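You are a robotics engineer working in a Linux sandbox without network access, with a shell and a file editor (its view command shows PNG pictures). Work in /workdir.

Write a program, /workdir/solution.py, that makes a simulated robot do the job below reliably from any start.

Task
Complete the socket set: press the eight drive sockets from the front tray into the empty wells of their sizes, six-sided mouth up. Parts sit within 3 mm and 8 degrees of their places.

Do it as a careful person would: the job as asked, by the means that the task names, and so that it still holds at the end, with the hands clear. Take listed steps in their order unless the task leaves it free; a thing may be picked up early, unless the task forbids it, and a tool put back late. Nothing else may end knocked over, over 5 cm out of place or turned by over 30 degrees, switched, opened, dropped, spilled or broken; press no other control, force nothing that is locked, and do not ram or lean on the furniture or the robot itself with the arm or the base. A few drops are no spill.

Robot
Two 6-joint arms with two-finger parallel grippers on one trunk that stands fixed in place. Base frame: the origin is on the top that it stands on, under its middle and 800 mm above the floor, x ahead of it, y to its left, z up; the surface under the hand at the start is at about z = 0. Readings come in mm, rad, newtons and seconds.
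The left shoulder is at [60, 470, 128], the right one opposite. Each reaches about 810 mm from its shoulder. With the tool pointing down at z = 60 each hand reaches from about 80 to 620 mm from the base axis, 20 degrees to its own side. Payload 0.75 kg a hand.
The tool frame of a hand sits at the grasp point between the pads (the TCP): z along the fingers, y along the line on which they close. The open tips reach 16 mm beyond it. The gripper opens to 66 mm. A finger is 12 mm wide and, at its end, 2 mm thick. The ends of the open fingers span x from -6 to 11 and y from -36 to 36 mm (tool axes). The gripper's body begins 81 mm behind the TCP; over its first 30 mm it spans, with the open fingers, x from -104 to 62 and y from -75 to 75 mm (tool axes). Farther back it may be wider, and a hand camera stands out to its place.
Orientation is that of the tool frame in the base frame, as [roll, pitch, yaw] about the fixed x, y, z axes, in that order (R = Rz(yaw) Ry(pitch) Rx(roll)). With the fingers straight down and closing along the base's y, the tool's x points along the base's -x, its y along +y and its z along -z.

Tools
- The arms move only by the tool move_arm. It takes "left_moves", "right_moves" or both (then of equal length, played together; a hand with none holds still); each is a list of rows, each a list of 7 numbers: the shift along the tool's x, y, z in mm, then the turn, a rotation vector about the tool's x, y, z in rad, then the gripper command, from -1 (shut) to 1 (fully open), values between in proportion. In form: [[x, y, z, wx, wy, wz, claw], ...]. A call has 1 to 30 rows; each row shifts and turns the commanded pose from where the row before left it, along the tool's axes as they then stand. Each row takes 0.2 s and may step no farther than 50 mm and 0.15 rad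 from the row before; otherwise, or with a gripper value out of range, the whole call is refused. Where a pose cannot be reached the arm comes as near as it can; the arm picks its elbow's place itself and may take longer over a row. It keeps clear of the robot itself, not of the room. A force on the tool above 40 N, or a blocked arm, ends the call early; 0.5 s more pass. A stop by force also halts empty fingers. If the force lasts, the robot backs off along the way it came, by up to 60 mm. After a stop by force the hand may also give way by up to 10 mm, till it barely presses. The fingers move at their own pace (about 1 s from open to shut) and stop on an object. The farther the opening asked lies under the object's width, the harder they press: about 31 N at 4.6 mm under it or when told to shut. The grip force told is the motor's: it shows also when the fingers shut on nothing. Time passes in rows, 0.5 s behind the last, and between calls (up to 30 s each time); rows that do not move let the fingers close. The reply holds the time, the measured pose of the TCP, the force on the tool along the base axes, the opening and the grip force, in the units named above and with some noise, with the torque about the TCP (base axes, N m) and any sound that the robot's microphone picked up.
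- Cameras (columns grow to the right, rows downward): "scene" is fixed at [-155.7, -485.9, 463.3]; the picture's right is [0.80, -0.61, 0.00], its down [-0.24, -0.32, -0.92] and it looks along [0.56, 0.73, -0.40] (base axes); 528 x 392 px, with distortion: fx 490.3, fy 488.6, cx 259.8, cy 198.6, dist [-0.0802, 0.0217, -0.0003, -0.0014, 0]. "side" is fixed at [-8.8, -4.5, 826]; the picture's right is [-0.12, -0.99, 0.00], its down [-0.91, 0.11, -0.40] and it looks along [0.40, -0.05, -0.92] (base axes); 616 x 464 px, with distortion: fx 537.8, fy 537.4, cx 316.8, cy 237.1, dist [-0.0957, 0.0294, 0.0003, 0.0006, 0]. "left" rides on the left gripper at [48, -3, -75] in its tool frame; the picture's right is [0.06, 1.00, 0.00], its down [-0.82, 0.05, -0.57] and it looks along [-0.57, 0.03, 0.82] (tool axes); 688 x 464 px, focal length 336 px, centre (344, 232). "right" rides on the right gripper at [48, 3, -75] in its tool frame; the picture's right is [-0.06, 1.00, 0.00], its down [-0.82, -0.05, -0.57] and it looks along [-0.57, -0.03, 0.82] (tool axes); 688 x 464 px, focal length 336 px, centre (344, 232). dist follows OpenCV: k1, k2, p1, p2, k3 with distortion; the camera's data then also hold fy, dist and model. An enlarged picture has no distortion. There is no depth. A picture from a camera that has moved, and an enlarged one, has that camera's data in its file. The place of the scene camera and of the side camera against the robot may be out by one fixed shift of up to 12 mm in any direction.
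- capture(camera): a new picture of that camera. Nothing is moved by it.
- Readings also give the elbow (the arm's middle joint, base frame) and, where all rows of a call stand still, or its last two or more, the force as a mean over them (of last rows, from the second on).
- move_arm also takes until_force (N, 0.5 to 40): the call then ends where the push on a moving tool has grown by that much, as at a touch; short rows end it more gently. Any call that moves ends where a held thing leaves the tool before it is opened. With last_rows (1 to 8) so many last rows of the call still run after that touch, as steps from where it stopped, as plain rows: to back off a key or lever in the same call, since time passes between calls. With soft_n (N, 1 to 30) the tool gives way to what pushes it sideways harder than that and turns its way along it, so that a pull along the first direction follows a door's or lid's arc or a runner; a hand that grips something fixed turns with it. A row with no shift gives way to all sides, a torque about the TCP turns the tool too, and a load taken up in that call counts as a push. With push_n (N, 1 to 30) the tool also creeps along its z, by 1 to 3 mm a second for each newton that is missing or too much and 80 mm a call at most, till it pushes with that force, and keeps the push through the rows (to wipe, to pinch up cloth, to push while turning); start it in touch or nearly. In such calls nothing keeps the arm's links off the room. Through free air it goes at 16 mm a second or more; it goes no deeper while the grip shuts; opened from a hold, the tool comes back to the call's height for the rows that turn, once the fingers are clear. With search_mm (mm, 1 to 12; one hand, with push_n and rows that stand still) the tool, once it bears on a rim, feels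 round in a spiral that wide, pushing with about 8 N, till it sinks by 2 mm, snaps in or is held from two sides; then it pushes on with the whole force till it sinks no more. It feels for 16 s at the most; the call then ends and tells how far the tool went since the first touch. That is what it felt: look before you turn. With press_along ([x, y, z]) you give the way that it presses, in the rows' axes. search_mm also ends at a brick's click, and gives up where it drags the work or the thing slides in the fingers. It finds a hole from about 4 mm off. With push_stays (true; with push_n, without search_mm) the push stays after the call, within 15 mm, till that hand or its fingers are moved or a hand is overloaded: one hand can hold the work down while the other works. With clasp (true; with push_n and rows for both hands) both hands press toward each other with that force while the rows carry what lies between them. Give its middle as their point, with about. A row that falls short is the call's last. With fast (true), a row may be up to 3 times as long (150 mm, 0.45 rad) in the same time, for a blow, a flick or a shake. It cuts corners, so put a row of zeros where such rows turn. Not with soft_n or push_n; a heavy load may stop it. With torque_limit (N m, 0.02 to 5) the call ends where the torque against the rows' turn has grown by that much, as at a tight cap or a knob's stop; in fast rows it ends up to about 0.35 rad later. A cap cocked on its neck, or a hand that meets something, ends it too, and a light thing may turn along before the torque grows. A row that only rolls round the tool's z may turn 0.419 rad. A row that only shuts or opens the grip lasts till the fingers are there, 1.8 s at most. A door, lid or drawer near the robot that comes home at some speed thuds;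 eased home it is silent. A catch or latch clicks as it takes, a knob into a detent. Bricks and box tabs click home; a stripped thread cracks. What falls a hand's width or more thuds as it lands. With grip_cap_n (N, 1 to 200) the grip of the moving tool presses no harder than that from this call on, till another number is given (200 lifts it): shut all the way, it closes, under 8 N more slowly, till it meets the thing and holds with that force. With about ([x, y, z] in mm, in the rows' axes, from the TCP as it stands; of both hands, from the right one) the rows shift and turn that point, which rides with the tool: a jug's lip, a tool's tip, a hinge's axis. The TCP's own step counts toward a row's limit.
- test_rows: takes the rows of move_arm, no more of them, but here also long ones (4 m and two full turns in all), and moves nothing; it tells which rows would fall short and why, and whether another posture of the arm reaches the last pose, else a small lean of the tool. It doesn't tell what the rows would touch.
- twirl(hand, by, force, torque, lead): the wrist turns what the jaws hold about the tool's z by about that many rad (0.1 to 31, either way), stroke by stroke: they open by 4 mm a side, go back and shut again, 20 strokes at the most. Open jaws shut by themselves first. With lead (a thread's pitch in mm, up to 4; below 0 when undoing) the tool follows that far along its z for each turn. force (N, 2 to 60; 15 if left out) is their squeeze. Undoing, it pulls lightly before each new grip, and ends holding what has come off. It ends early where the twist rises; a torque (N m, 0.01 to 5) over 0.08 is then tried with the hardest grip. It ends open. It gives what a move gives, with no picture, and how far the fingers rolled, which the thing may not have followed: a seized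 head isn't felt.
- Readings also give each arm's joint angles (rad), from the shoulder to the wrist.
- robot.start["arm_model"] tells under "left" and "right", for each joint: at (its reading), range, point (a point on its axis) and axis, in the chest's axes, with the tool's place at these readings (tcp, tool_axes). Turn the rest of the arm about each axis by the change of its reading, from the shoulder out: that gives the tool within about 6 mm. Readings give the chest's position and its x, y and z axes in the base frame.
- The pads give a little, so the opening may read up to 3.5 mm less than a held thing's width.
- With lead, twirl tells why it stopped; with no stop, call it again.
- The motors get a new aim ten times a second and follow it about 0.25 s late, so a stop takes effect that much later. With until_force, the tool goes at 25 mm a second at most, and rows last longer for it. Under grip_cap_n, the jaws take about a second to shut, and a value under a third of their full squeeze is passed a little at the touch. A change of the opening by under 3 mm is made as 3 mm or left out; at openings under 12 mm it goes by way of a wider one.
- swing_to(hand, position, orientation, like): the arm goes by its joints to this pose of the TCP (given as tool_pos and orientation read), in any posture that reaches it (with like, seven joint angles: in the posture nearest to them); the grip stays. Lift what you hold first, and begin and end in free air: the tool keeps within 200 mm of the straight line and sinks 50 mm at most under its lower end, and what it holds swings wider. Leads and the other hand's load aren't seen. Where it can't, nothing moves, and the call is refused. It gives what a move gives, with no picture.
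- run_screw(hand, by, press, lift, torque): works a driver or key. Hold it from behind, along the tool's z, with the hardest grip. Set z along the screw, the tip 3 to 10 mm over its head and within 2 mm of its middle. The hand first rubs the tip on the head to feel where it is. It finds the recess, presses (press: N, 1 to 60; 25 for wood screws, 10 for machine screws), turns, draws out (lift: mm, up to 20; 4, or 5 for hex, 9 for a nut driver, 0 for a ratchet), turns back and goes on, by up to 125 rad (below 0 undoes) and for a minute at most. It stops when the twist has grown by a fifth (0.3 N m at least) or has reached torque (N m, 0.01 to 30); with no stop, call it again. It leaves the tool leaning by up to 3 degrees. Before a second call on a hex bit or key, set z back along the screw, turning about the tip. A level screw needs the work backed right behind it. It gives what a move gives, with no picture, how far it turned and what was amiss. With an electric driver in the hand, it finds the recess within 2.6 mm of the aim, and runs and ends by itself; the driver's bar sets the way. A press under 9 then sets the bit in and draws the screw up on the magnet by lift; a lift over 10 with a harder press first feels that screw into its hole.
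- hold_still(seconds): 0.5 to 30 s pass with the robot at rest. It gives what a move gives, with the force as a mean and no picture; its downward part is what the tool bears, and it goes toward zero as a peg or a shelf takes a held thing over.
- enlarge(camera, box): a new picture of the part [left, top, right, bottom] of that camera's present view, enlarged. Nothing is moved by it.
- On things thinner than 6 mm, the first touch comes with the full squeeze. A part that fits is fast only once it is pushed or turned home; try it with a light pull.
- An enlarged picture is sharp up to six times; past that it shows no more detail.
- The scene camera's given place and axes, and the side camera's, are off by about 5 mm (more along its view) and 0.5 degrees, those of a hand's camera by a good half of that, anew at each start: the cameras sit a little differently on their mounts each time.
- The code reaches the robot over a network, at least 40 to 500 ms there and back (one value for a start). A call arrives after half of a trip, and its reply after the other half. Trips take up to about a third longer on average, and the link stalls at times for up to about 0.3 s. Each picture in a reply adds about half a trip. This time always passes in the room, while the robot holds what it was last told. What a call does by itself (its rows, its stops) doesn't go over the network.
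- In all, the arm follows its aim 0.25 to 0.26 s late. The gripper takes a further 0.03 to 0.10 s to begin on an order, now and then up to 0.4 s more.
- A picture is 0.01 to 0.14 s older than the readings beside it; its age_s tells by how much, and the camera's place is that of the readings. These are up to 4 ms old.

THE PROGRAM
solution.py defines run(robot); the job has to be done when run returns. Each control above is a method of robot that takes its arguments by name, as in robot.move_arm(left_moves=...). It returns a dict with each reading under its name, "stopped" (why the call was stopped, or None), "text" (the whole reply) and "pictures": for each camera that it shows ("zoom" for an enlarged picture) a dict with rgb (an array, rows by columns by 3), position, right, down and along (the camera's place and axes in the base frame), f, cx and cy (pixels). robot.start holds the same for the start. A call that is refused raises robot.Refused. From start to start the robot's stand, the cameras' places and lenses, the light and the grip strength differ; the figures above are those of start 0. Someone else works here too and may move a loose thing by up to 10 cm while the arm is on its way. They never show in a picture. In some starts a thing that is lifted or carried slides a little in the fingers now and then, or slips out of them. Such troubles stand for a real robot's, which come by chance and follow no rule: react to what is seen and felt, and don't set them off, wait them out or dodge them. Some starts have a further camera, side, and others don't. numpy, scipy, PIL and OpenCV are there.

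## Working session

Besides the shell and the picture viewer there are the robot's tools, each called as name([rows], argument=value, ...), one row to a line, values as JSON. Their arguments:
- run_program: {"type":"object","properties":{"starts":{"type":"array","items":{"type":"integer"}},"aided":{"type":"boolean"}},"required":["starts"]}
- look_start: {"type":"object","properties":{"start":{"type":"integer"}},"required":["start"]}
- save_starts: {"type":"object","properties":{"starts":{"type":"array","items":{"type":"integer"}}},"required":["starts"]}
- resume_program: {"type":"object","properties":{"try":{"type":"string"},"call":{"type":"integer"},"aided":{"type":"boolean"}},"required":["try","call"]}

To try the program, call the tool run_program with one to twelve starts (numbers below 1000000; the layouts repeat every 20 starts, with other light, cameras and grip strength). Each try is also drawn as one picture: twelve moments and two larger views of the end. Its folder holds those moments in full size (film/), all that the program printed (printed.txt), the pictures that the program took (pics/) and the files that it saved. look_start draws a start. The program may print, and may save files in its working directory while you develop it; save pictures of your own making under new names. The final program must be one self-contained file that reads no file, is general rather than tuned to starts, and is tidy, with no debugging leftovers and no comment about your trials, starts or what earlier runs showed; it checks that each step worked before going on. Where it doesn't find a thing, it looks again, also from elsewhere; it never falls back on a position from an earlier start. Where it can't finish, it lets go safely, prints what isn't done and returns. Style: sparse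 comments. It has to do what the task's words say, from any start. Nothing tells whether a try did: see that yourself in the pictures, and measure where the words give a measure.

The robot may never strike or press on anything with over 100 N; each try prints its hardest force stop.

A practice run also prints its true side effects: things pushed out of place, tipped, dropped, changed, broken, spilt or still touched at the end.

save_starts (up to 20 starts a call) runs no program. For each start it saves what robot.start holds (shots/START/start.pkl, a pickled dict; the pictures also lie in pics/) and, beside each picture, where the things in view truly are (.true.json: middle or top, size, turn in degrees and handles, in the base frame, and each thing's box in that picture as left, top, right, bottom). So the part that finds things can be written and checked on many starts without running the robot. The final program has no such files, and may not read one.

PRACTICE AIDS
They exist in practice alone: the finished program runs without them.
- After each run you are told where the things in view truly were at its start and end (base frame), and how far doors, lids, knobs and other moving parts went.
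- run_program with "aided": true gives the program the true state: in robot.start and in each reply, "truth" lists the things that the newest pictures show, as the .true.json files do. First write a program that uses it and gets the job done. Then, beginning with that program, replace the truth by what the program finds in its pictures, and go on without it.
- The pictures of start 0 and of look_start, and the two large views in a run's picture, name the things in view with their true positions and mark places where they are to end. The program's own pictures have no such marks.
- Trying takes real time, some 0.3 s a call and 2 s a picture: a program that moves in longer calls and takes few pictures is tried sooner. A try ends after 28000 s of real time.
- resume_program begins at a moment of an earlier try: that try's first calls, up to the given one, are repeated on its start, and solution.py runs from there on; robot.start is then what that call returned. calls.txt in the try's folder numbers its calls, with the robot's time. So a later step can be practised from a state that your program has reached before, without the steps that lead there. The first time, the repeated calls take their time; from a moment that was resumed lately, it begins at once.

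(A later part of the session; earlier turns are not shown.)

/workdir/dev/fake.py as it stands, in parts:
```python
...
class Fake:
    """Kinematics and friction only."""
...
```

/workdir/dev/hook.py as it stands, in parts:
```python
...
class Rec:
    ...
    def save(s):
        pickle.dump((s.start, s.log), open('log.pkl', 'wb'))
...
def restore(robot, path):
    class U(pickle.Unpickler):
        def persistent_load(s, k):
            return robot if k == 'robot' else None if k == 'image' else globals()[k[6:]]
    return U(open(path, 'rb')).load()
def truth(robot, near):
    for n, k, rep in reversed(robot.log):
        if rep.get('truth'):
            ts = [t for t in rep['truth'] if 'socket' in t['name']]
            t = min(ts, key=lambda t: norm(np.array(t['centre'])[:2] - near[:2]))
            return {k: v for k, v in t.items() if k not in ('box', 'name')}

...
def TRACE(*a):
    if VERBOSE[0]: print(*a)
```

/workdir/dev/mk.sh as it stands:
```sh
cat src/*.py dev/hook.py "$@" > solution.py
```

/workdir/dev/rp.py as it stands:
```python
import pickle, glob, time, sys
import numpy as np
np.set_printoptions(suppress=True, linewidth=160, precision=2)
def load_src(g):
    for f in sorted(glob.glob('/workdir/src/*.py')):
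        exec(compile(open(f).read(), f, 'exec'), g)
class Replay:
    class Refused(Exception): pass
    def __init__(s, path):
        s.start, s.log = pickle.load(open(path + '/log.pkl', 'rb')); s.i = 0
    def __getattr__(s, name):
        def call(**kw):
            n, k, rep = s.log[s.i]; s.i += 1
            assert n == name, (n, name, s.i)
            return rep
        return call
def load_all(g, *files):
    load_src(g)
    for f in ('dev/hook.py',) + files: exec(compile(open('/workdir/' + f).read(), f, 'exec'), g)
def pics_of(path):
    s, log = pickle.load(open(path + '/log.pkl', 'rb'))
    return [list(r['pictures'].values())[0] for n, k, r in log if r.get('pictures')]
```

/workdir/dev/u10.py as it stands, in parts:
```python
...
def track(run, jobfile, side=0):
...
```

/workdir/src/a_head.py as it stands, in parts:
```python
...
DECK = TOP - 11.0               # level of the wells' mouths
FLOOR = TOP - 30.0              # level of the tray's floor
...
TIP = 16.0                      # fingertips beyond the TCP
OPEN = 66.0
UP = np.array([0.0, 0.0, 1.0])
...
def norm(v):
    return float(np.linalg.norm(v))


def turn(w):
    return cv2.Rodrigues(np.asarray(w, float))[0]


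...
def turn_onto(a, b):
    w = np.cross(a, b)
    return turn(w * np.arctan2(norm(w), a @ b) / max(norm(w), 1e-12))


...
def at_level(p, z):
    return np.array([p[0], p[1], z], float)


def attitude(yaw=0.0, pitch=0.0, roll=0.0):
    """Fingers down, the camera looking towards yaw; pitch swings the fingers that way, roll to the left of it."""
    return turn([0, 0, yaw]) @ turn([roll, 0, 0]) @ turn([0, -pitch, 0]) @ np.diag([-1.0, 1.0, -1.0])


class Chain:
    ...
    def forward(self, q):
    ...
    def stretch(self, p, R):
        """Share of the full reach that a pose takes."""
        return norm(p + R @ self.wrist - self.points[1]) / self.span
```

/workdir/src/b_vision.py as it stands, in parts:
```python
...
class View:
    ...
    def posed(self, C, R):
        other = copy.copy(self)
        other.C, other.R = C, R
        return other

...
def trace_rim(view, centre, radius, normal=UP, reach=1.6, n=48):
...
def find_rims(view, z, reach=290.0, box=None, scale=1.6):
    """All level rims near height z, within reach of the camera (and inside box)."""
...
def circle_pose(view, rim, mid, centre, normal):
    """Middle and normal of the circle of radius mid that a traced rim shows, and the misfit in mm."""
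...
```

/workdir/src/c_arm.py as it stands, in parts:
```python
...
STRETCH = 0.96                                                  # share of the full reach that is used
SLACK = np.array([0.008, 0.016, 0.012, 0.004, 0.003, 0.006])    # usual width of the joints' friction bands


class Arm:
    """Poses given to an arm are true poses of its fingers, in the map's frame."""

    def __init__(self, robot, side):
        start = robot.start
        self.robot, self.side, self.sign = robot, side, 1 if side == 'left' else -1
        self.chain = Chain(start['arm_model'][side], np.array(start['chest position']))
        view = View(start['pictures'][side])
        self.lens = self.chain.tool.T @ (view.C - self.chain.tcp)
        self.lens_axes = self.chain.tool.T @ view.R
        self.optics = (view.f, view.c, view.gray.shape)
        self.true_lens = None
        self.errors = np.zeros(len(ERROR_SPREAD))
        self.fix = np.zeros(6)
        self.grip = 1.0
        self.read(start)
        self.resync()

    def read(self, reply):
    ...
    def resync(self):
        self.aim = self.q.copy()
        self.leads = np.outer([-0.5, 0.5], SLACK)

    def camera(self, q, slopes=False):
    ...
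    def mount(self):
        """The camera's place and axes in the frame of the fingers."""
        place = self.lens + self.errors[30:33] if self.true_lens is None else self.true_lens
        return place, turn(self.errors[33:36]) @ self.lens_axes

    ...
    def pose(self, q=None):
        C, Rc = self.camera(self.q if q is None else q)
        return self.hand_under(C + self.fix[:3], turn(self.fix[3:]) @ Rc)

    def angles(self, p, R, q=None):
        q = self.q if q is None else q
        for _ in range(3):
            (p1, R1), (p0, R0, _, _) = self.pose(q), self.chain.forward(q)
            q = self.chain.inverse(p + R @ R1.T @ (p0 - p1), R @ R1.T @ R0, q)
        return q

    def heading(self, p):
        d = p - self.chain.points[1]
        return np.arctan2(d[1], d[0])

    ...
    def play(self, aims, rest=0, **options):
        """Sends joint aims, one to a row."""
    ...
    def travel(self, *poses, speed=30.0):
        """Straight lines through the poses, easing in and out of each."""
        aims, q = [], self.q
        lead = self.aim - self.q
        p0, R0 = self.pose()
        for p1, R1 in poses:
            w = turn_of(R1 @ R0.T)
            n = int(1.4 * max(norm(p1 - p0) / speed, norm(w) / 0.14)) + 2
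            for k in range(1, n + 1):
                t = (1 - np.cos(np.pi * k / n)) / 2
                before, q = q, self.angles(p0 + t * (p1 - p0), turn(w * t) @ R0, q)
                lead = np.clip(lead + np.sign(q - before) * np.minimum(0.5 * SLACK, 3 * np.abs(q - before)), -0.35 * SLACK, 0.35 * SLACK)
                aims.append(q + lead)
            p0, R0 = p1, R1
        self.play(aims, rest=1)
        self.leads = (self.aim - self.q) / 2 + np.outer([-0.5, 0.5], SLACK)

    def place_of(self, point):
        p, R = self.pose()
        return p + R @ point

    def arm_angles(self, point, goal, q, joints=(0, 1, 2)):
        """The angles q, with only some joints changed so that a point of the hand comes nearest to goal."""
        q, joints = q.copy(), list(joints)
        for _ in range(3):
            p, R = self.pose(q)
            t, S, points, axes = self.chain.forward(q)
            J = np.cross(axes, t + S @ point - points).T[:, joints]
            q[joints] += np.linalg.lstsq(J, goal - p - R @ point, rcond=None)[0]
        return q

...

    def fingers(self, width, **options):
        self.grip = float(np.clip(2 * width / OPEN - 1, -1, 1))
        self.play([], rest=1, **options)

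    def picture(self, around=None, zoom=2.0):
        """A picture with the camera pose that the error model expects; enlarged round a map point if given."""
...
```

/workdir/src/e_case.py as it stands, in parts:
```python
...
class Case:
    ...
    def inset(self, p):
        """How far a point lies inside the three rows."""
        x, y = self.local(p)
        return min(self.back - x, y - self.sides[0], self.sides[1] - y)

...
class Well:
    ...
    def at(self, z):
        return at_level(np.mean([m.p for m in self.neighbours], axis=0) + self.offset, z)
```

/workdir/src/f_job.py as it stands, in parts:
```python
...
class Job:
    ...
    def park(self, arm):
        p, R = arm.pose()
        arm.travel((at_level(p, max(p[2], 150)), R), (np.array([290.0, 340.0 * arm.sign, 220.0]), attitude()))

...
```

View /workdir/v/a.png

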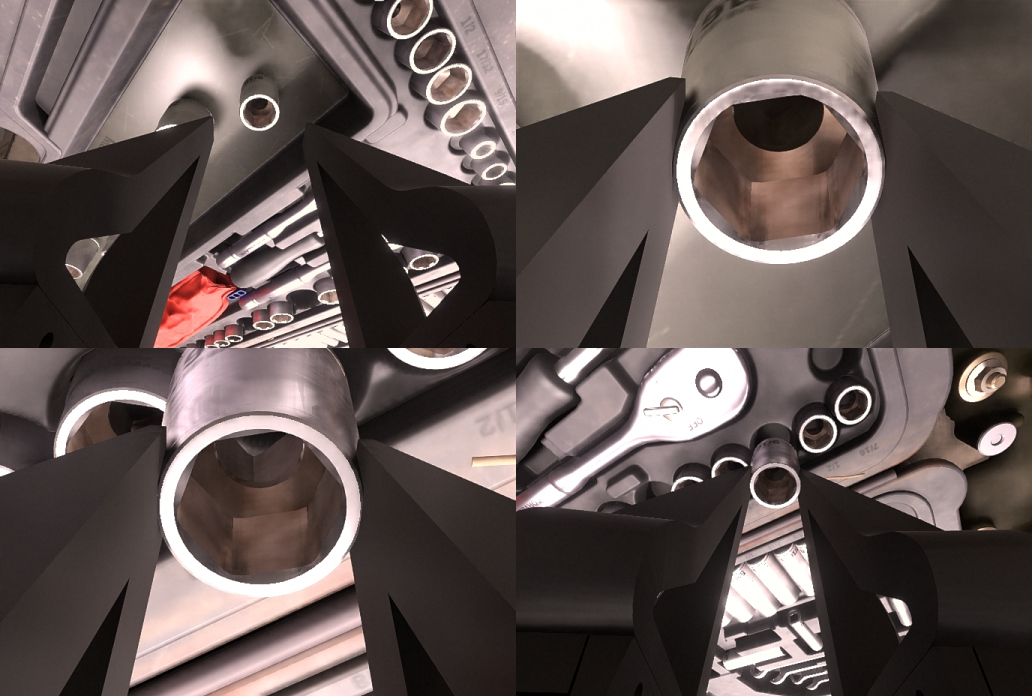

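```bash
cd /workdir && cp -r src dev/src_old1 && python - <<'EOF'
s = open('src/c_arm.py').read()
a = s.index('    def arm_angles(self')
b = s.index('    def fingers(self')
new = '''    def slopes(self, point, q):
        """How a point of the hand moves with each joint."""
        p, R, points, axes = self.chain.forward(q)
        return np.cross(axes, p + R @ point - points).T

    def steered(self, point, goal, q):
        """The angles q, with shoulder and wrist alone changed so that a point of the hand is at goal."""
        q = q.copy()
        for _ in range(3):
            p, R = self.pose(q)
            q[STEERING] += np.linalg.solve(self.slopes(point, q)[:, STEERING], goal - p - R @ point)
        return q

    def above(self, point, goal, R, height):
        """The pose from which slide brings point down to goal, with the hand then at R."""
        return self.pose(self.steered(point, goal + height * UP, self.angles(goal - R @ point, R)))

    def push(self, dq, rows=2):
        """Moves the joints' aims on by dq."""
        self.play([self.aim + dq * k / rows for k in range(1, rows + 1)], rest=1)

    def wrist_shift(self, point, shift, force=np.zeros(3)):
        """The turn of the wrist that shifts a point of the hand sideways and then bears on with a force."""
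        J, dq = self.slopes(point, self.q)[:2, 3:5], np.zeros(6)
        dq[3:5] = np.linalg.solve(J, shift[:2]) + J.T @ force[:2] / WRIST_STIFFNESS
        return dq

    def slide(self, point, goal, step, feel=None, steer=0.7):
        """Leads a point of the hand up or down the vertical through goal. Tells whether it arrived.

        The joints stick and slip, so the shoulder alone gives the height and the light wrist steers.
        With feel (N) it ends where the shoulder needs that much more than it did in free air."""
        p = self.place_of(point)
        way = np.sign(goal[2] - p[2])
        lever = self.slopes(point, self.q)[2, 1]
        sense = np.sign(way * lever)
        for _ in range(50):
            left = (goal[2] - p[2]) * way
            if left < 0.5:
                return True
            lead = (self.aim - self.q)[1] * sense
            dq = self.steered(point, p + way * min(step, max(left, 1.0)) * UP, self.q) - self.q
            dq[1] += sense * max(self.drag[sense] - 0.005 - lead, 0)
            self.push(dq + self.wrist_shift(point, steer * (goal - p)))
            before, p = p, self.place_of(point)
            lead = (self.aim - self.q)[1] * sense
            load = (lead - self.drag[sense]) * SHOULDER_STIFFNESS / abs(lever)
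            TRACE('      z %.1f off %s lead %.1f drag %.1f load %.1f' % (p[2], (p - goal)[:2].round(1), 1e3 * lead, 1e3 * self.drag[sense], load), self.force, (1e3 * (self.aim - self.q)).round())
            if feel is None:
                self.drag[sense] += (0.7 if load > 0 else 0.2) * (lead - self.drag[sense]) * ((p - before)[2] * way > 0.5)
            elif load > feel:
                return False
        return False

'''
s = s[:a] + new + s[b:]
s = s.replace("""        self.aim = self.q.copy()
        self.leads = np.outer([-0.5, 0.5], SLACK)
""", """        self.aim = self.q.copy()
""")
s = s.replace("""        self.leads = (self.aim - self.q) / 2 + np.outer([-0.5, 0.5], SLACK)
""", "")
s = s.replace("""        self.grip = 1.0
""", """        self.grip = 1.0
        self.drag = {-1: 0.008, 1: 0.008}
""")
s = s.replace("""friction bands

""", """friction bands
STEERING = [1, 3, 4]                                            # shoulder and wrist
SHOULDER_STIFFNESS, WRIST_STIFFNESS = 4e5, np.array([1.2e4, 3.5e4])     # N mm / rad

""", 1)
open('src/c_arm.py', 'w').write(s)
EOF
cat > src/f_hold.py <<'EOF'
# ---------------------------------------------------------------- a socket in the hand

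class Hold:
    """Where a socket sits in the frame of the fingers: the middle of its rim, and its axis towards the foot."""

    def __init__(self, arm, socket, top, axis):
        self.arm, self.socket, self.top, self.axis = arm, socket, top, axis

    @property
    def foot(self):
        return self.top + self.socket.length * self.axis

    def measure(self):
        arm, mid, outer = self.arm, self.socket.mid, self.socket.outer
        view = arm.picture(arm.place_of(self.top), 4.0 if outer < 11 else 3.0)
        place, axes = arm.mount()
        for pivot in (0.0, 0.25, -0.25, 0.5, -0.5):
            B = turn_onto(attitude() @ turn([0, pivot, 0]) @ self.axis, -UP) @ attitude()
            local = view.posed(B @ (place - self.top), B @ axes)
            rims = [r for r in find_rims(local, 0.0, box=([-35, -25], [35, 25])) if abs(r.mid / mid - 1) < 0.17]
            for rim in sorted(rims, key=lambda r: norm(r.centre)):
                c, n = rim.centre, UP
                for _ in range(3):
                    c, n, misfit = circle_pose(local, rim, mid, c, n)
                    rim = trace_rim(local, c, outer, n, reach=0.8, n=96) or rim
                top, axis = self.top + B.T @ c, -B.T @ n
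                if misfit < 0.06 and abs(top[1]) < 3 and abs(axis[1]) < 0.2 and top[2] < TIP + 2:
                    self.top, self.axis = top, axis
                    TRACE('   held', top, np.degrees(axis[:2]), 'misfit %.3f cover %.2f' % (misfit, rim.cover), 'width', arm.width)
                    return True
        TRACE('   held: not seen; width', arm.width)
        return False

    def upright(self, R):
        """The attitude nearest to R in which the socket is vertical."""
        return turn_onto(R @ self.axis, -UP) @ R

    def tilt(self):
        return np.arccos(-(self.arm.pose()[1] @ self.axis)[2])


EOF
git mv 2>/dev/null; mv src/f_job.py src/g_job.py
cat > dev/lab.py <<'EOF'

class Socket:
    def __init__(self, mark):
        self.mark, self.mid, self.outer, self.length = mark, mark.mid, mark.outer, mark.p[2] - FLOOR + 0.4

def outward(case, p):
    x, y = case.local(p)
    k = int(np.argmin([case.back - x, y - case.sides[0], case.sides[1] - y]))
    return at_level([case.ahead, -case.left, case.left][k], 0)

def assign(job):
    socks = [Socket(m) for m in job.map.marks if len(m.seen) >= 3 and job.case.inset(m.p) > 25 and 30 < m.p[2] < 40 and job.case.local(m.p)[0] < job.case.back - 140]
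    cost = np.array([[((2 * w.radius + 1.2 - 2 * s.outer) / 1.0) ** 2 + ((w.depth - s.length) / 0.8) ** 2 for w in job.wells] for s in socks])
    for i, j in zip(*linear_sum_assignment(cost)):
        socks[i].well = job.wells[j]
        print(socks[i].mark.p, '%.1f %.1f' % (2 * socks[i].outer, socks[i].length), job.wells[j].at(0), '%.1f' % cost[i, j])
    return socks

def plan(job, sock):
    best = None
    for arm in job.arms:
        for pitch in np.arange(0, 0.7, 0.03):
            ok = True
            for p in (sock.mark.p + 5 * UP, sock.well.at(60.0)):
                R = attitude(arm.heading(p), pitch)
                ok &= arm.chain.stretch(p - R @ [3, 0, 8], R) < STRETCH
            if ok:
                if best is None or pitch < best[1]: best = arm, pitch
                break
    return best

def tr(job, p):
    t = truth(job.robot, p)
    return t and (t['centre'], t['tilt'], t['size'][0])

def pick(job, sock, depth=11.0):
    arm, pitch = plan(job, sock)
    other = job.arms[1 - job.arms.index(arm)]
    if other.pose()[0][2] < 200: job.park(other)
    m = sock.mark
    print('PICK', arm.side, 'pitch', round(np.degrees(pitch)), m.p, 2 * m.outer, 'call', len(job.robot.log))
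    R = attitude(arm.heading(m.p), pitch)
    axis = R.T @ -UP
    G = np.array([3.0, 0, TIP - depth / 2]) - axis * depth / 2
    arm.grip = 2 * (2 * m.outer + 16) / OPEN - 1
    p, R0 = arm.pose()
    arm.travel((at_level(p, max(p[2], 85)), R0), arm.above(G, m.p, R, 36))
    job.map.track(arm.picture())
    TRACE('   fix', arm.fix.round(3), m.p)
    arm.slide(G, m.p + 8 * UP, 9)
    arm.slide(G, m.p, 3, feel=5)
    arm.fingers(0)
    TRACE('   closed', arm.width, arm.squeeze, G, arm.place_of(G))
    m.present = False
    hold = Hold(arm, sock, G, axis)
    hold.measure()
    TRACE('   top in map', arm.place_of(hold.top), m.p)
    arm.slide(hold.foot, at_level(arm.place_of(hold.foot), 45), 25, steer=0)
    return hold

def insert(job, hold):
    arm, well = hold.arm, hold.socket.well
    out = outward(job.case, well.at(0))
    R = attitude(arm.heading(well.at(0)))
    R = R @ turn_onto(hold.axis, np.array([0, 0, 1.0]))
    aim = well.at(0) - 1.5 * out
    p, R0 = arm.pose()
    arm.travel((p + 20 * UP, R0), arm.above(hold.foot, at_level(aim, DECK), R, 38))
    for attempt in range(5):
        hold.measure()
        arm.slide(hold.foot, at_level(aim, 44), 6)
        shown = job.map.track(arm.picture())
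        aim = well.at(0) - 1.5 * out
        TRACE('   shown', len(shown), 'fix', arm.fix[:3], tr(job, aim), arm.place_of((hold.top + hold.foot) / 2))
        ok = arm.slide(hold.foot, at_level(aim, 33), 4, feel=3) and arm.slide(hold.foot, at_level(aim, 29.5), 1.8, feel=3)
        before = arm.place_of(hold.foot) - well.at(0)
        if ok:
            dq = arm.wrist_shift(hold.foot, well.at(0) + out - arm.place_of(hold.foot), 1.2 * out)
            bear = arm.wrist_shift(hold.foot, out, 1.2 * out)
            arm.push(dq, 4)
            after = arm.place_of(hold.foot) - well.at(0)
            TRACE('   nudged', before, after, 'out', out[:2], (1e3 * dq).round(), (1e3 * (arm.aim - arm.q)).round())
            ok = arm.slide(hold.foot, well.at(23), 2, feel=3, steer=0)
            arm.push(-bear, 3)
        hold.measure()
        f = arm.place_of(hold.foot) - well.at(0)
        print('  TRY', attempt, ok, 'before', before.round(1), 'foot', f.round(1), 'tilt %.1f' % np.degrees(hold.tilt()), 'tip z %.1f' % arm.place_of(np.array([3, 0, TIP]))[2], tr(job, aim), 'call', len(job.robot.log))
        if f[2] < 24.3:
            arm.fingers(2 * hold.socket.outer + 5)
            arm.play([], rest=2)
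            arm.slide(hold.foot, at_level(arm.place_of(hold.foot), 40), 12, steer=0)
            arm.picture()
            print('  RELEASED', tr(job, aim), well.at(0))
            return True
        arm.slide(hold.foot, at_level(aim, 50), 8, steer=0.3)
    return False
EOF
cat > dev/exp8.py <<'EOF'
def run(robot):
    robot = Rec(robot)
    try:
        job = restore(robot, '/workdir/runs/010_start0/wells.job')
        for a in job.arms: a.drag = {-1: 0.008, 1: 0.008}
        socks = assign(job)
        socks.sort(key=lambda s: (plan(job, s)[0].side, plan(job, s)[1]))
        for s in socks:
            hold = pick(job, s)
            if not insert(job, hold): break
    finally:
        robot.save()
EOF
sh dev/mk.sh dev/lab.py dev/exp8.py
cat > dev/u14.py <<'EOF'
from fake import *
load_all(globals(), 'dev/lab.py')
job = restore(None, 'runs/010_start0/wells.job'); robot = Fake(globals(), job)
for a in job.arms: a.robot = robot; a.drag = {-1: 0.008, 1: 0.008}
socks = assign(job)
for s in socks: print(plan(job, s)[0].side, plan(job, s)[1])
arm = job.arms[0]; w = job.wells[2]; foot = np.array([1, 0, 35.]); R = attitude(arm.heading(w.at(0)))
arm.travel(arm.above(foot, w.at(27), R, 35))
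arm.slide(foot, w.at(44), 6); arm.slide(foot, w.at(30), 3, 3); arm.slide(foot, w.at(22), 2, 3); arm.slide(foot, w.at(43), 6)
EOF
python dev/u14.py
```

```text
[312.11 107.4   37.7 ] 28.7 30.1 [508.6   28.96   0.  ] 0.5
[310.83  21.36  37.8 ] 22.8 30.2 [509.97 -58.01   0.  ] 8.9
[329.97  64.34  32.71] 14.3 25.1 [ 325.08 -219.05    0.  ] 1.6
[ 320.93 -116.45   32.62] 11.9 25.0 [279.32 219.87   0.  ] 3.1
[310.61 -64.73  37.65] 25.2 30.0 [509.85  95.82   0.  ] 1.1
[328.72 -21.71  34.76] 14.2 27.2 [489.26 216.29   0.  ] 3.1
[330.28 150.41  34.69] 19.7 27.1 [512.79 173.64   0.  ] 0.1
[ 310.42 -150.9    34.61] 18.3 27.0 [ 513.47 -152.57    0.  ] 0.4
left 0.32999999999999996
right 0.24
right 0.18
left 0.36
left 0.12
left 0.0
left 0.0
right 0.0
      z 55.8 off [0.1 0.9] lead 7.8 drag 8.0 load -0.1 [0 0 0] [ 8.  8. -9. -8.  5.  0.]
      z 49.9 off [-0.6  1.3] lead 8.0 drag 8.0 load 0.0 [0 0 0] [ 8.  8. -9. -5.  0.  0.]
      z 44.0 off [-0.1  0.9] lead 7.9 drag 8.0 load -0.1 [0 0 0] [ 8.  8. -9. -3. -1.  0.]
      z 40.9 off [-0.3 -0.1] lead 7.8 drag 8.0 load -0.2 [0 0 0] [ 8.  8. -9. -5. -1.  0.]
      z 38.0 off [ 0.  -0.3] lead 8.0 drag 8.0 load 0.0 [0 0 0] [ 8.  8. -9. -6.  0.  0.]
      z 34.8 off [ 0.9 -0.8] lead 7.6 drag 8.0 load -0.3 [0 0 0] [ 8.  8. -9. -6.  5.  0.]
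      z 31.9 off [ 0.4 -0.5] lead 7.7 drag 8.0 load -0.2 [0 0 0] [ 8.  8. -9. -7.  6.  0.]
      z 30.1 off [ 0.2 -0.3] lead 7.8 drag 8.0 load -0.1 [0 0 0] [ 8.  8. -9. -8.  7.  0.]
      z 28.0 off [-0.1 -0.1] lead 7.6 drag 8.0 load -0.3 [0 0 0] [ 8.  8. -9. -8.  6.  0.]
      z 26.1 off [-0.4  0.1] lead 8.0 drag 8.0 load -0.0 [0 0 0] [ 8.  8. -9. -8.  5.  0.]
      z 24.1 off [-0.7  0.3] lead 7.8 drag 8.0 load -0.1 [0 0 0] [ 8.  8. -9. -9.  2.  0.]
      z 22.0 off [-0.1 -0.1] lead 7.7 drag 8.0 load -0.3 [0 0 0] [ 8.  8. -9. -9.  3.  0.]
      z 23.2 off [ 0.2 -0.3] lead 11.9 drag 8.0 load 2.9 [0 0 0] [  8. -12.  -9. -10.   8.   0.]
      z 29.1 off [-0.6  0.2] lead 12.0 drag 10.7 load 1.0 [0 0 0] [  8. -12.  -9. -10.   6.   0.]
      z 35.3 off [ 0.3 -0.4] lead 11.6 drag 11.7 load -0.0 [0 0 0] [  8. -12.  -9. -11.   8.   0.]
      z 41.1 off [ 0.1 -0.3] lead 12.1 drag 11.6 load 0.3 [0 0 0] [  8. -12.  -9. -12.   9.   0.]
      z 42.6 off [-0.4  0.7] lead 12.7 drag 11.9 load 0.6 [0 0 0] [  8. -13.  -9.  -9.   6.   0.]
```

resume_program(try="010_start0", call=73, aided=true)

```text
start 0: the program ran to its end; ended at 740 s after 424 calls; force stops 0; side effects: socket14mm is still touched; picture: runs/019_start0/film.png
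truly, at the start (base frame, mm): three-eighths drive socket middle [311.0, 108.0, 23.0], turned -90.0 degrees; three-eighths drive socket middle [310.0, -64.0, 23.0], turned -90.0 degrees; three-eighths drive socket middle [310.0, 22.0, 23.0], turned 83.0 degrees; three-eighths drive socket middle [329.0, 151.0, 21.0], turned 83.0 degrees; three-eighths drive socket middle [310.0, -150.0, 21.0], turned 78.0 degrees; three-eighths drive socket middle [328.0, -21.0, 21.0], turned 87.0 degrees; quarter drive socket middle [329.0, 65.0, 20.0], turned 80.0 degrees; quarter drive socket middle [320.0, -116.0, 20.0], turned -9.0 degrees; small ratchet reversing lever middle [401.0, 144.0, 36.0], turned to -24.0 degrees (shut -24.0, open 24.0); small ratchet release button middle [402.0, 163.0, 36.0], slid to -0.0 (shut 0.0, open 2.0); small ratchet middle [402.0, 102.0, 30.0], turned -90.0 degrees; quarter drive socket middle [342.0, -218.0, 26.0], turned 153.0 degrees; quarter drive socket middle [309.0, -218.0, 26.0], turned -12.0 degrees; quarter drive socket middle [294.0, -218.0, 26.0], turned 159.0 degrees; quarter drive socket middle [360.0, -218.0, 26.0], turned 87.0 degrees; quarter drive socket middle [324.0, 220.0, 26.0], turned 90.0 degrees
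truly, at the end (base frame, mm): three-eighths drive socket middle [507.0, 30.0, 23.0], turned -78.0 degrees; three-eighths drive socket middle [508.0, 98.0, 25.0], turned -66.0 degrees; three-eighths drive socket middle [310.0, 22.0, 23.0], turned 83.0 degrees; three-eighths drive socket middle [511.0, 174.0, 25.0], turned 101.0 degrees; three-eighths drive socket middle [513.0, -151.0, 25.0], turned 64.0 degrees; three-eighths drive socket middle [488.0, 217.0, 25.0], turned 119.0 degrees; quarter drive socket middle [324.0, -216.0, 64.0], turned 60.0 degrees; quarter drive socket middle [278.0, 220.0, 26.0], turned 7.0 degrees; quarter drive socket middle [309.0, -218.0, 26.0], turned -11.0 degrees; quarter drive socket middle [342.0, -218.0, 26.0], turned 153.0 degrees; quarter drive socket middle [294.0, -218.0, 26.0], turned 159.0 degrees; quarter drive socket middle [360.0, -218.0, 26.0], turned 87.0 degrees; quarter drive socket middle [279.0, -218.0, 26.0], turned -173.0 degrees; quarter drive socket middle [379.0, -218.0, 26.0], turned -115.0 degrees; quarter drive socket middle [264.0, -218.0, 26.0], turned -21.0 degrees; quarter drive socket middle [400.0, -218.0, 26.0], turned 6.0 degrees
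truly, parts that move: small ratchet reversing lever turns from -24 (shut) to 24 (open) degrees: -24 at the start, -24 to -24 on the way, -24 at the end; small ratchet release button slides from 0 (shut) to 2 (open) mm: -0 at the start, -0 to -0 on the way, -0 at the end; large ratchet release button slides from 0 (shut) to 2 (open) mm: -0 at the start, -0 to -0 on the way, -0 at the end; large ratchet reversing lever turns from -24 (shut) to 24 (open) degrees: -24 at the start, -24 to -24 on the way, -24 at the end
5 load -3.1 [ 2.2  2.  -2.5] [ -5. -11.   1.   1.   1.  -4.]
      z 40.5 off [-0.  -0.2] lead 11.1 drag 13.0 load -2.1 [ 2.   2.1 -1.8] [ -5. -11.   1.  -2.   2.  -1.]
      z 48.5 off [ 0.4 -0.2] lead 10.9 drag 12.6 load -1.9 [ 2.8  2.3 -2.2] [ -5. -11.   0.  -1.   4.  -0.]
      z 50.0 off [-0.4  0.5] lead 11.2 drag 12.3 load -1.2 [ 2.4  2.6 -1.2] [ -5. -11.   1.  -6.   3.   1.]
   held [ 0.5  -0.25  4.35] [9.6  0.21] misfit 0.009 cover 0.90 width 13.1
      z 45.7 off [0.6 0.7] lead 9.1 drag 9.5 load -0.4 [-0.6  0.3  1.5] [-5.  9. -1. -6.  8.  1.]
      z 42.5 off [-1.2 -1. ] lead 6.0 drag 9.4 load -3.7 [-1.  -0.3  1.4] [-5.  6. -1. -6.  1.  3.]
   shown 3 fix [ 0.06 -0.01 -0.06] ([323.0, -218.0, 56.0], 0, 14.0) [ 323.76 -219.73   55.13]
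      z 39.3 off [ 0.1 -0.3] lead 7.6 drag 8.7 load -1.2 [-2.2 -1.1  0.6] [-4.  8. -1. -6.  1.  2.]
      z 35.6 off [0.6 0.4] lead 8.0 drag 8.7 load -0.8 [0.1 0.7 0.9] [-4.  8. -0. -7.  4.  6.]
      z 34.0 off [0.7 0.5] lead 10.8 drag 8.7 load 2.3 [ 0.  -0.2  1.4] [-4. 11. -1. -6.  6.  3.]
      z 30.6 off [-0.8 -1.1] lead 4.9 drag 8.7 load -4.2 [-2.  -0.4 -0.1] [-3.  5. -1. -6.  2.  3.]
      z 29.1 off [-1.1 -1.4] lead 4.2 drag 8.7 load -4.9 [-2.4 -1.6  0.7] [-3.  4. -1. -5. -3.  3.]
   nudged [-1.09  0.09 29.15] [ 0.93 -0.79 29.18] out [-0.02 -1.  ] [  0.   0.   0. -22.   5.   0.] [ -5.   4.  -1. -11.   6.  -3.]
      z 28.4 off [ 1.3 -0.6] lead 6.8 drag 8.7 load -2.1 [-1.6 -0.5  0.9] [-7.  7. -0. -7.  5. -4.]
      z 26.3 off [ 2.  -0.7] lead 6.7 drag 8.7 load -2.3 [-0.5 -0.2  1.6] [-7.  7. -1. -4.  7. -4.]
      z 25.9 off [ 2.  -0.6] lead 11.2 drag 8.7 load 2.7 [-3.7 -2.5  5.2] [-6. 11. -1. -4.  5. -2.]
      z 26.1 off [ 2.7 -0.1] lead 16.6 drag 8.7 load 8.7 [-2.5 -2.1  8. ] [-6. 17. -0. -4.  6. -1.]
   held [ 0.41 -0.28  4.49] [ 9.36 -0.42] misfit 0.017 cover 0.82 width 13.1
  TRY 4 False before [-1.1  0.1 29.1] foot [ 3.   0.3 26. ] tilt 1.1 tip z 39.3 ([327.0, -217.0, 40.0], 1, 14.0) call 419
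      z 31.9 off [3. 0.] lead 13.3 drag 12.0 load 1.4 [ 2.3  1.3 -2.6] [ -2. -13.   1.   2.   6.  -4.]
      z 40.0 off [1.4 0.9] lead 13.1 drag 12.9 load 0.2 [ 1.8  1.9 -1.3] [ -2. -13.   1.  -4.   6.  -2.]
      z 48.5 off [1.8 0.6] lead 11.4 drag 13.0 load -1.8 [ 3.3  3.4 -0.6] [ -3. -11.   1.  -0.   8.  -4.]
      z 48.9 off [1.  0.7] lead 14.1 drag 12.7 load 1.5 [ 3.   2.5 -1.1] [ -2. -14.   0.  -3.  10.  -3.]
      z 50.1 off [0.5 0.2] lead 13.0 drag 12.7 load 0.3 [ 2.9  2.8 -1.4] [ -2. -13.  -0.  -3.   9.  -3.]
```

```bash
cd /workdir && grep -v '^      z' runs/019_start0/printed.txt | cut -c1-220 | tail -n +9
```

```text
PICK left pitch 0 [328.72 -21.71  34.76] 14.16896007763969 call 0
   fix [-0.09  0.01 -0.1  -0.    0.    0.  ] [328.79 -21.97  34.77]
   closed 13.1 30.3 [3. 0. 5.] [328.62 -21.85  33.1 ]
   held [2.61 0.48 3.38] [-4.49  0.36] misfit 0.021 cover 0.73 width 13.1
   top in map [329.22 -21.98  34.72] [328.79 -21.97  34.77]
   held [2.45 0.48 3.27] [-1.17 -0.2 ] misfit 0.012 cover 0.95 width 13.1
   shown 3 fix [-0.03  0.09  0.1 ] ([488.0, 216.0, 58.0], 3, 17.0) [490.73 214.69  57.91]
   nudged [-0.25 -2.06 28.57] [ 0.1   0.51 27.85] out [0.02 1.  ] [  0.   0.   0. -32.   9.   0.] [ -5.   3.  -4. -21.   4.   5.]
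   held [2.43 0.45 3.31] [-1.31 -0.14] misfit 0.011 cover 0.68 width 13.1
  TRY 0 True before [-0.3 -2.1 28.6] foot [ 1.1 -0.3 21.3] tilt 3.2 tip z 35.8 ([489.0, 216.0, 35.0], 4, 17.0) call 33
  RELEASED ([488.0, 217.0, 25.0], 0, 17.0) [489.32 215.88   0.  ]
PICK left pitch 0 [330.4  150.06  34.69] 19.723093014584595 call 40
   fix [ 0.18  0.02 -0.05 -0.    0.   -0.  ] [330.45 150.16  34.68]
   closed 18.4 31.1 [3. 0. 5.] [329.93 151.02  33.57]
   held [1.53 0.4  4.43] [-0.57  0.3 ] misfit 0.014 cover 0.99 width 18.4
   top in map [331.19 150.16  34.14] [330.45 150.16  34.68]
   held [1.49 0.4  5.65] [-0.58  0.43] misfit 0.013 cover 0.84 width 18.4
   shown 2 fix [ 0.05  0.1  -0.05] ([509.0, 175.0, 58.0], 1, 21.0) [511.45 174.15  57.61]
   nudged [-1.    0.04 29.11] [ 2.17  0.65 27.72] out [ 1.   -0.02] [  0.   0.   0. -17. -14.   0.] [  0.   2.  -7. -11.  -2.   3.]
   held [1.5  0.41 5.6 ] [-0.44  0.38] misfit 0.013 cover 0.96 width 18.4
  TRY 0 False before [-1.   0.  29.1] foot [ 0.7 -0.4 20.6] tilt 0.5 tip z 37.3 ([511.0, 174.0, 35.0], 0, 21.0) call 72
  RELEASED ([511.0, 174.0, 25.0], 0, 21.0) [512.92 173.31   0.  ]
PICK left pitch 9 [310.73 -65.03  37.63] 25.22133971594867 call 77
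   fix [0.05 0.12 0.   0.   0.   0.  ] [310.7  -65.12  37.68]
   closed 24.2 31.1 [2.18 0.   5.06] [310.96 -65.34  36.9 ]
   held: not seen; width 24.2
   top in map [310.96 -65.34  36.9 ] [310.7  -65.12  37.68]
   held [1.95 0.41 4.58] [8.37 0.24] misfit 0.017 cover 0.88 width 24.2
   shown 1 fix [ 0.04 -0.08  0.03] ([505.0, 98.0, 58.0], 1, 27.0) [507.54  96.68  57.5 ]
   nudged [-1.81  2.36 28.14] [ 1.77  1.61 27.59] out [ 1.   -0.02] [  0.   0.   0. -14. -22.   0.] [ -0.   6. -17.  -6.  -1.   2.]
   held [1.9  0.42 4.44] [9.57 0.13] misfit 0.018 cover 0.61 width 24.2
  TRY 0 False before [-1.8  2.4 28.1] foot [ 1.8 -0.9 26.5] tilt 0.3 tip z 44.9 ([509.0, 96.0, 42.0], 1, 27.0) call 110
   held [1.9  0.42 4.52] [9.72 0.06] misfit 0.015 cover 0.90 width 24.2
   shown 1 fix [-0.08 -0.   -0.09] ([506.0, 99.0, 58.0], 1, 27.0) [508.    97.18  57.86]
   nudged [-2.04 -0.03 29.06] [ 1.61  1.66 26.73] out [ 1.   -0.02] [  0.   0.   0. -23. -16.   0.] [  0.   2. -10.  -9.  -2.   1.]
   held [1.86 0.42 4.59] [ 9.66 -0.18] misfit 0.021 cover 0.61 width 24.2
  TRY 1 True before [-2.  -0.  29.1] foot [ 0.5  0.4 21.4] tilt 0.8 tip z 40.0 ([508.0, 97.0, 37.0], 1, 27.0) call 129
  RELEASED ([508.0, 98.0, 25.0], 6, 27.0) [509.99  95.37   0.  ]
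PICK left pitch 19 [312.29 106.99  37.71] 28.667328937661637 call 135
   fix [ 0.06 -0.04 -0.1   0.   -0.    0.  ] [312.3  106.95  37.72]
   closed 27.6 31.0 [1.22 0.   5.3 ] [312.84 107.14  36.66]
   held [-0.36  0.57  5.91] [18.51 -0.78] misfit 0.037 cover 0.76 width 27.6
   top in map [314.27 106.07  36.62] [312.3  106.95  37.72]
   held: not seen; width 27.6
   shown 1 fix [ 0.15  0.05 -0.17] ([504.0, 30.0, 57.0], 1, 30.0) [507.4   28.08  56.12]
   nudged [-2.02  0.97 27.25] [ 2.68  1.38 27.09] out [ 1.   -0.02] [  0.   0.   0. -22. -18.   0.] [ -3.   1. -10.  -7.  -4.   2.]
   held: not seen; width 27.6
  TRY 0 False before [-2.   1.  27.2] foot [ 2.6 -2.1 26.1] tilt 1.3 tip z 45.6 ([508.0, 28.0, 42.0], 1, 30.0) call 167
   held: not seen; width 27.6
   shown 1 fix [ 0.19 -0.03 -0.19] ([504.0, 31.0, 60.0], 1, 30.0) [506.63  28.77  58.98]
   nudged [-0.62 -0.4  27.94] [ 2.52  2.05 27.33] out [ 1.   -0.02] [  0.   0.   0. -21. -10.   0.] [ -1.   0. -10.  -6.   3.  -3.]
   held: not seen; width 27.6
  TRY 1 False before [-0.6 -0.4 27.9] foot [ 2.9  0.4 25. ] tilt 0.9 tip z 44.5 ([508.0, 31.0, 42.0], 2, 30.0) call 189
   held [-0.1   0.51  5.23] [19.32 -0.49] misfit 0.032 cover 0.67 width 27.6
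   shown 1 fix [-0.03 -0.03 -0.06] ([502.0, 32.0, 55.0], 1, 30.0) [504.9   30.24  53.64]
   nudged [-1.21 -0.48 28.99] [ 2.08  2.54 28.73] out [ 1.   -0.02] [  0.   0.   0. -24. -11.   0.] [  1.   6. -17.  -7.   7.   0.]
   held: not seen; width 27.6
  TRY 2 False before [-1.2 -0.5 29. ] foot [ 2.2  0.4 25.8] tilt 0.6 tip z 44.7 ([508.0, 30.0, 42.0], 2, 30.0) call 210
   held: not seen; width 27.6
   shown 1 fix [ 0.17 -0.03 -0.09] ([504.0, 31.0, 59.0], 1, 30.0) [506.91  29.09  58.7 ]
   nudged [-1.88 -0.08 29.31] [ 2.51  1.21 26.88] out [ 1.   -0.02] [  0.   0.   0. -24. -15.   0.] [  0.   0. -17.  -5.   6.   0.]
   held: not seen; width 27.6
  TRY 3 True before [-1.9 -0.1 29.3] foot [ 1.3 -0.6 17.8] tilt 0.3 tip z 36.7 ([507.0, 30.0, 34.0], 2, 30.0) call 230
  RELEASED ([507.0, 30.0, 23.0], 0, 30.0) [508.66  28.39   0.  ]
PICK left pitch 21 [ 321.03 -116.89   32.63] 11.893476283491776 call 236
   fix [-0.1   0.05 -0.    0.   -0.    0.  ] [ 321.   -116.89   32.66]
   closed 10.8 31.4 [1.06 0.   5.35] [ 322.08 -117.8    32.38]
   held [1.74 0.41 5.16] [20.67  0.17] misfit 0.011 cover 1.00 width 10.8
   top in map [ 322.16 -116.99   32.32] [ 321.   -116.89   32.66]
   held [2.29 0.44 4.31] [20.55 -0.66] misfit 0.026 cover 0.78 width 10.8
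   shown 4 fix [ 0.12  0.11 -0.01] ([277.0, 219.0, 55.0], 3, 12.0) [279.36 219.52  55.55]
   nudged [ 0.39 -1.67 28.84] [ 0.42  1.09 28.15] out [0.02 1.  ] [  0.   0.   0. -21.  16.   0.] [ -3.   4. -17.   7.  30.  -8.]
   held [2.32 0.4  4.44] [18.88 -0.19] misfit 0.033 cover 0.86 width 10.8
  TRY 0 True before [ 0.4 -1.7 28.8] foot [ 1.4 -0.4 22.6] tilt 2.8 tip z 36.6 ([278.0, 219.0, 35.0], 1, 12.0) call 268
  RELEASED ([278.0, 220.0, 26.0], 0, 12.0) [279.52 219.24   0.  ]
PICK right pitch 0 [ 310.48 -151.28   34.64] 18.248484669267725 call 274
   fix [0.11 0.06 0.06 0.   0.   0.  ] [ 310.3  -151.67   34.61]
   closed 17.0 30.8 [3. 0. 5.] [ 310.21 -152.04   34.07]
   held [ 3.4  -0.36  4.23] [-2.28  1.25] misfit 0.019 cover 0.58 width 17.0
   top in map [ 310.25 -152.57   34.85] [ 310.3  -151.67   34.61]
   held [ 2.89 -0.33  4.73] [-0.9  -0.47] misfit 0.016 cover 0.86 width 17.0
   shown 3 fix [-0.03 -0.01  0.28] ([510.0, -153.0, 55.0], 3, 19.0) [ 510.93 -155.34   56.11]
   nudged [-3.22 -1.22 27.03] [ 1.36 -0.14 25.99] out [ 1.   -0.02] [  0.   0.   0. -20. -24.   0.] [ -5.  -6.  12. -12. -17.  -0.]
   held [ 2.92 -0.34  4.64] [-1.2   0.42] misfit 0.021 cover 0.80 width 16.8
  TRY 0 True before [-3.2 -1.2 27. ] foot [ 0.9  0.4 19.3] tilt 1.6 tip z 34.9 ([513.0, -150.0, 33.0], 4, 19.0) call 304
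  RELEASED ([513.0, -151.0, 25.0], 0, 19.0) [ 513.27 -153.51    0.  ]
PICK right pitch 10 [330.    63.61  32.67] 14.302538655623845 call 312
   fix [ 0.08  0.22 -0.17 -0.   -0.    0.  ] [330.1   63.51  32.65]
   closed 13.1 30.7 [2.02 0.   5.09] [330.08  62.4   30.55]
   held [ 0.66 -0.26  4.44] [ 8.45 -0.01] misfit 0.011 cover 0.76 width 13.1
   top in map [330.86  63.39  31.42] [330.1   63.51  32.65]
   held [ 0.73 -0.24  4.26] [9.2  0.26] misfit 0.012 cover 0.89 width 13.1
   shown 3 fix [-0.14 -0.01 -0.  ] ([323.0, -218.0, 56.0], 1, 14.0) [ 323.68 -219.85   55.97]
   nudged [-0.05  1.62 29.15] [ 0.22 -0.75 28.38] out [-0.02 -1.  ] [  0.   0.   0. -24.  13.   0.] [ -2.   7.  -1. -16.   9.   3.]
   held [ 0.45 -0.32  4.57] [9.24 0.07] misfit 0.013 cover 0.82 width 13.1
  TRY 0 False before [-0.   1.6 29.1] foot [ 0.5 -0.7 25.8] tilt 0.9 tip z 39.3 ([324.0, -218.0, 39.0], 2, 14.0) call 342
   held [ 0.55 -0.28  4.36] [9.52 0.54] misfit 0.012 cover 0.94 width 13.1
   shown 3 fix [-0.05  0.11 -0.06] ([324.0, -217.0, 57.0], 1, 14.0) [ 325.15 -218.73   56.75]
   nudged [ 0.02  1.36 29.53] [-0.58 -0.47 28.7 ] out [-0.02 -1.  ] [  0.   0.   0. -23.  12.   0.] [ -5.   8.  -1. -12.   5.  -3.]
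   held [ 0.41 -0.3   4.59] [ 9.25 -0.17] misfit 0.012 cover 0.84 width 13.1
  TRY 1 False before [ 0.   1.4 29.5] foot [ 0.9 -0.  25.4] tilt 0.8 tip z 38.8 ([325.0, -218.0, 39.0], 1, 14.0) call 359
   held [ 0.55 -0.26  4.31] [9.63 0.34] misfit 0.009 cover 0.91 width 13.1
   shown 3 fix [-0.    0.01 -0.1 ] ([324.0, -216.0, 57.0], 1, 14.0) [ 325.25 -218.66   56.64]
   nudged [ 0.19  1.84 28.59] [-0.07 -0.75 28.37] out [-0.02 -1.  ] [  0.   0.   0. -25.  14.   0.] [-7.  5.  0. -9.  9. -1.]
   held [ 0.43 -0.29  4.5 ] [ 9.51 -0.29] misfit 0.012 cover 0.79 width 13.1
  TRY 2 False before [ 0.2  1.8 28.6] foot [ 1.9  0.3 25. ] tilt 1.1 tip z 38.3 ([326.0, -217.0, 39.0], 2, 14.0) call 379
   held [ 0.51 -0.26  4.34] [9.75 0.36] misfit 0.010 cover 0.86 width 13.1
   shown 3 fix [-0.1   0.01 -0.1 ] ([324.0, -217.0, 56.0], 0, 14.0) [ 324.3  -218.86   55.41]
   nudged [-0.42  1.46 28.63] [ 0.13 -0.62 28.38] out [-0.02 -1.  ] [  0.   0.   0. -25.  11.   0.] [ -6.   5.   0. -13.  11.  -1.]
   held [ 0.42 -0.28  4.49] [ 9.44 -0.24] misfit 0.011 cover 0.81 width 13.1
  TRY 3 False before [-0.4  1.5 28.6] foot [ 0.7 -0.5 25.2] tilt 1.2 tip z 38.5 ([325.0, -218.0, 39.0], 2, 14.0) call 399
   held [ 0.5  -0.25  4.35] [9.6  0.21] misfit 0.009 cover 0.90 width 13.1
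   shown 3 fix [ 0.06 -0.01 -0.06] ([323.0, -218.0, 56.0], 0, 14.0) [ 323.76 -219.73   55.13]
   nudged [-1.09  0.09 29.15] [ 0.93 -0.79 29.18] out [-0.02 -1.  ] [  0.   0.   0. -22.   5.   0.] [ -5.   4.  -1. -11.   6.  -3.]
   held [ 0.41 -0.28  4.49] [ 9.36 -0.42] misfit 0.017 cover 0.82 width 13.1
  TRY 4 False before [-1.1  0.1 29.1] foot [ 3.   0.3 26. ] tilt 1.1 tip z 39.3 ([327.0, -217.0, 40.0], 1, 14.0) call 419
```

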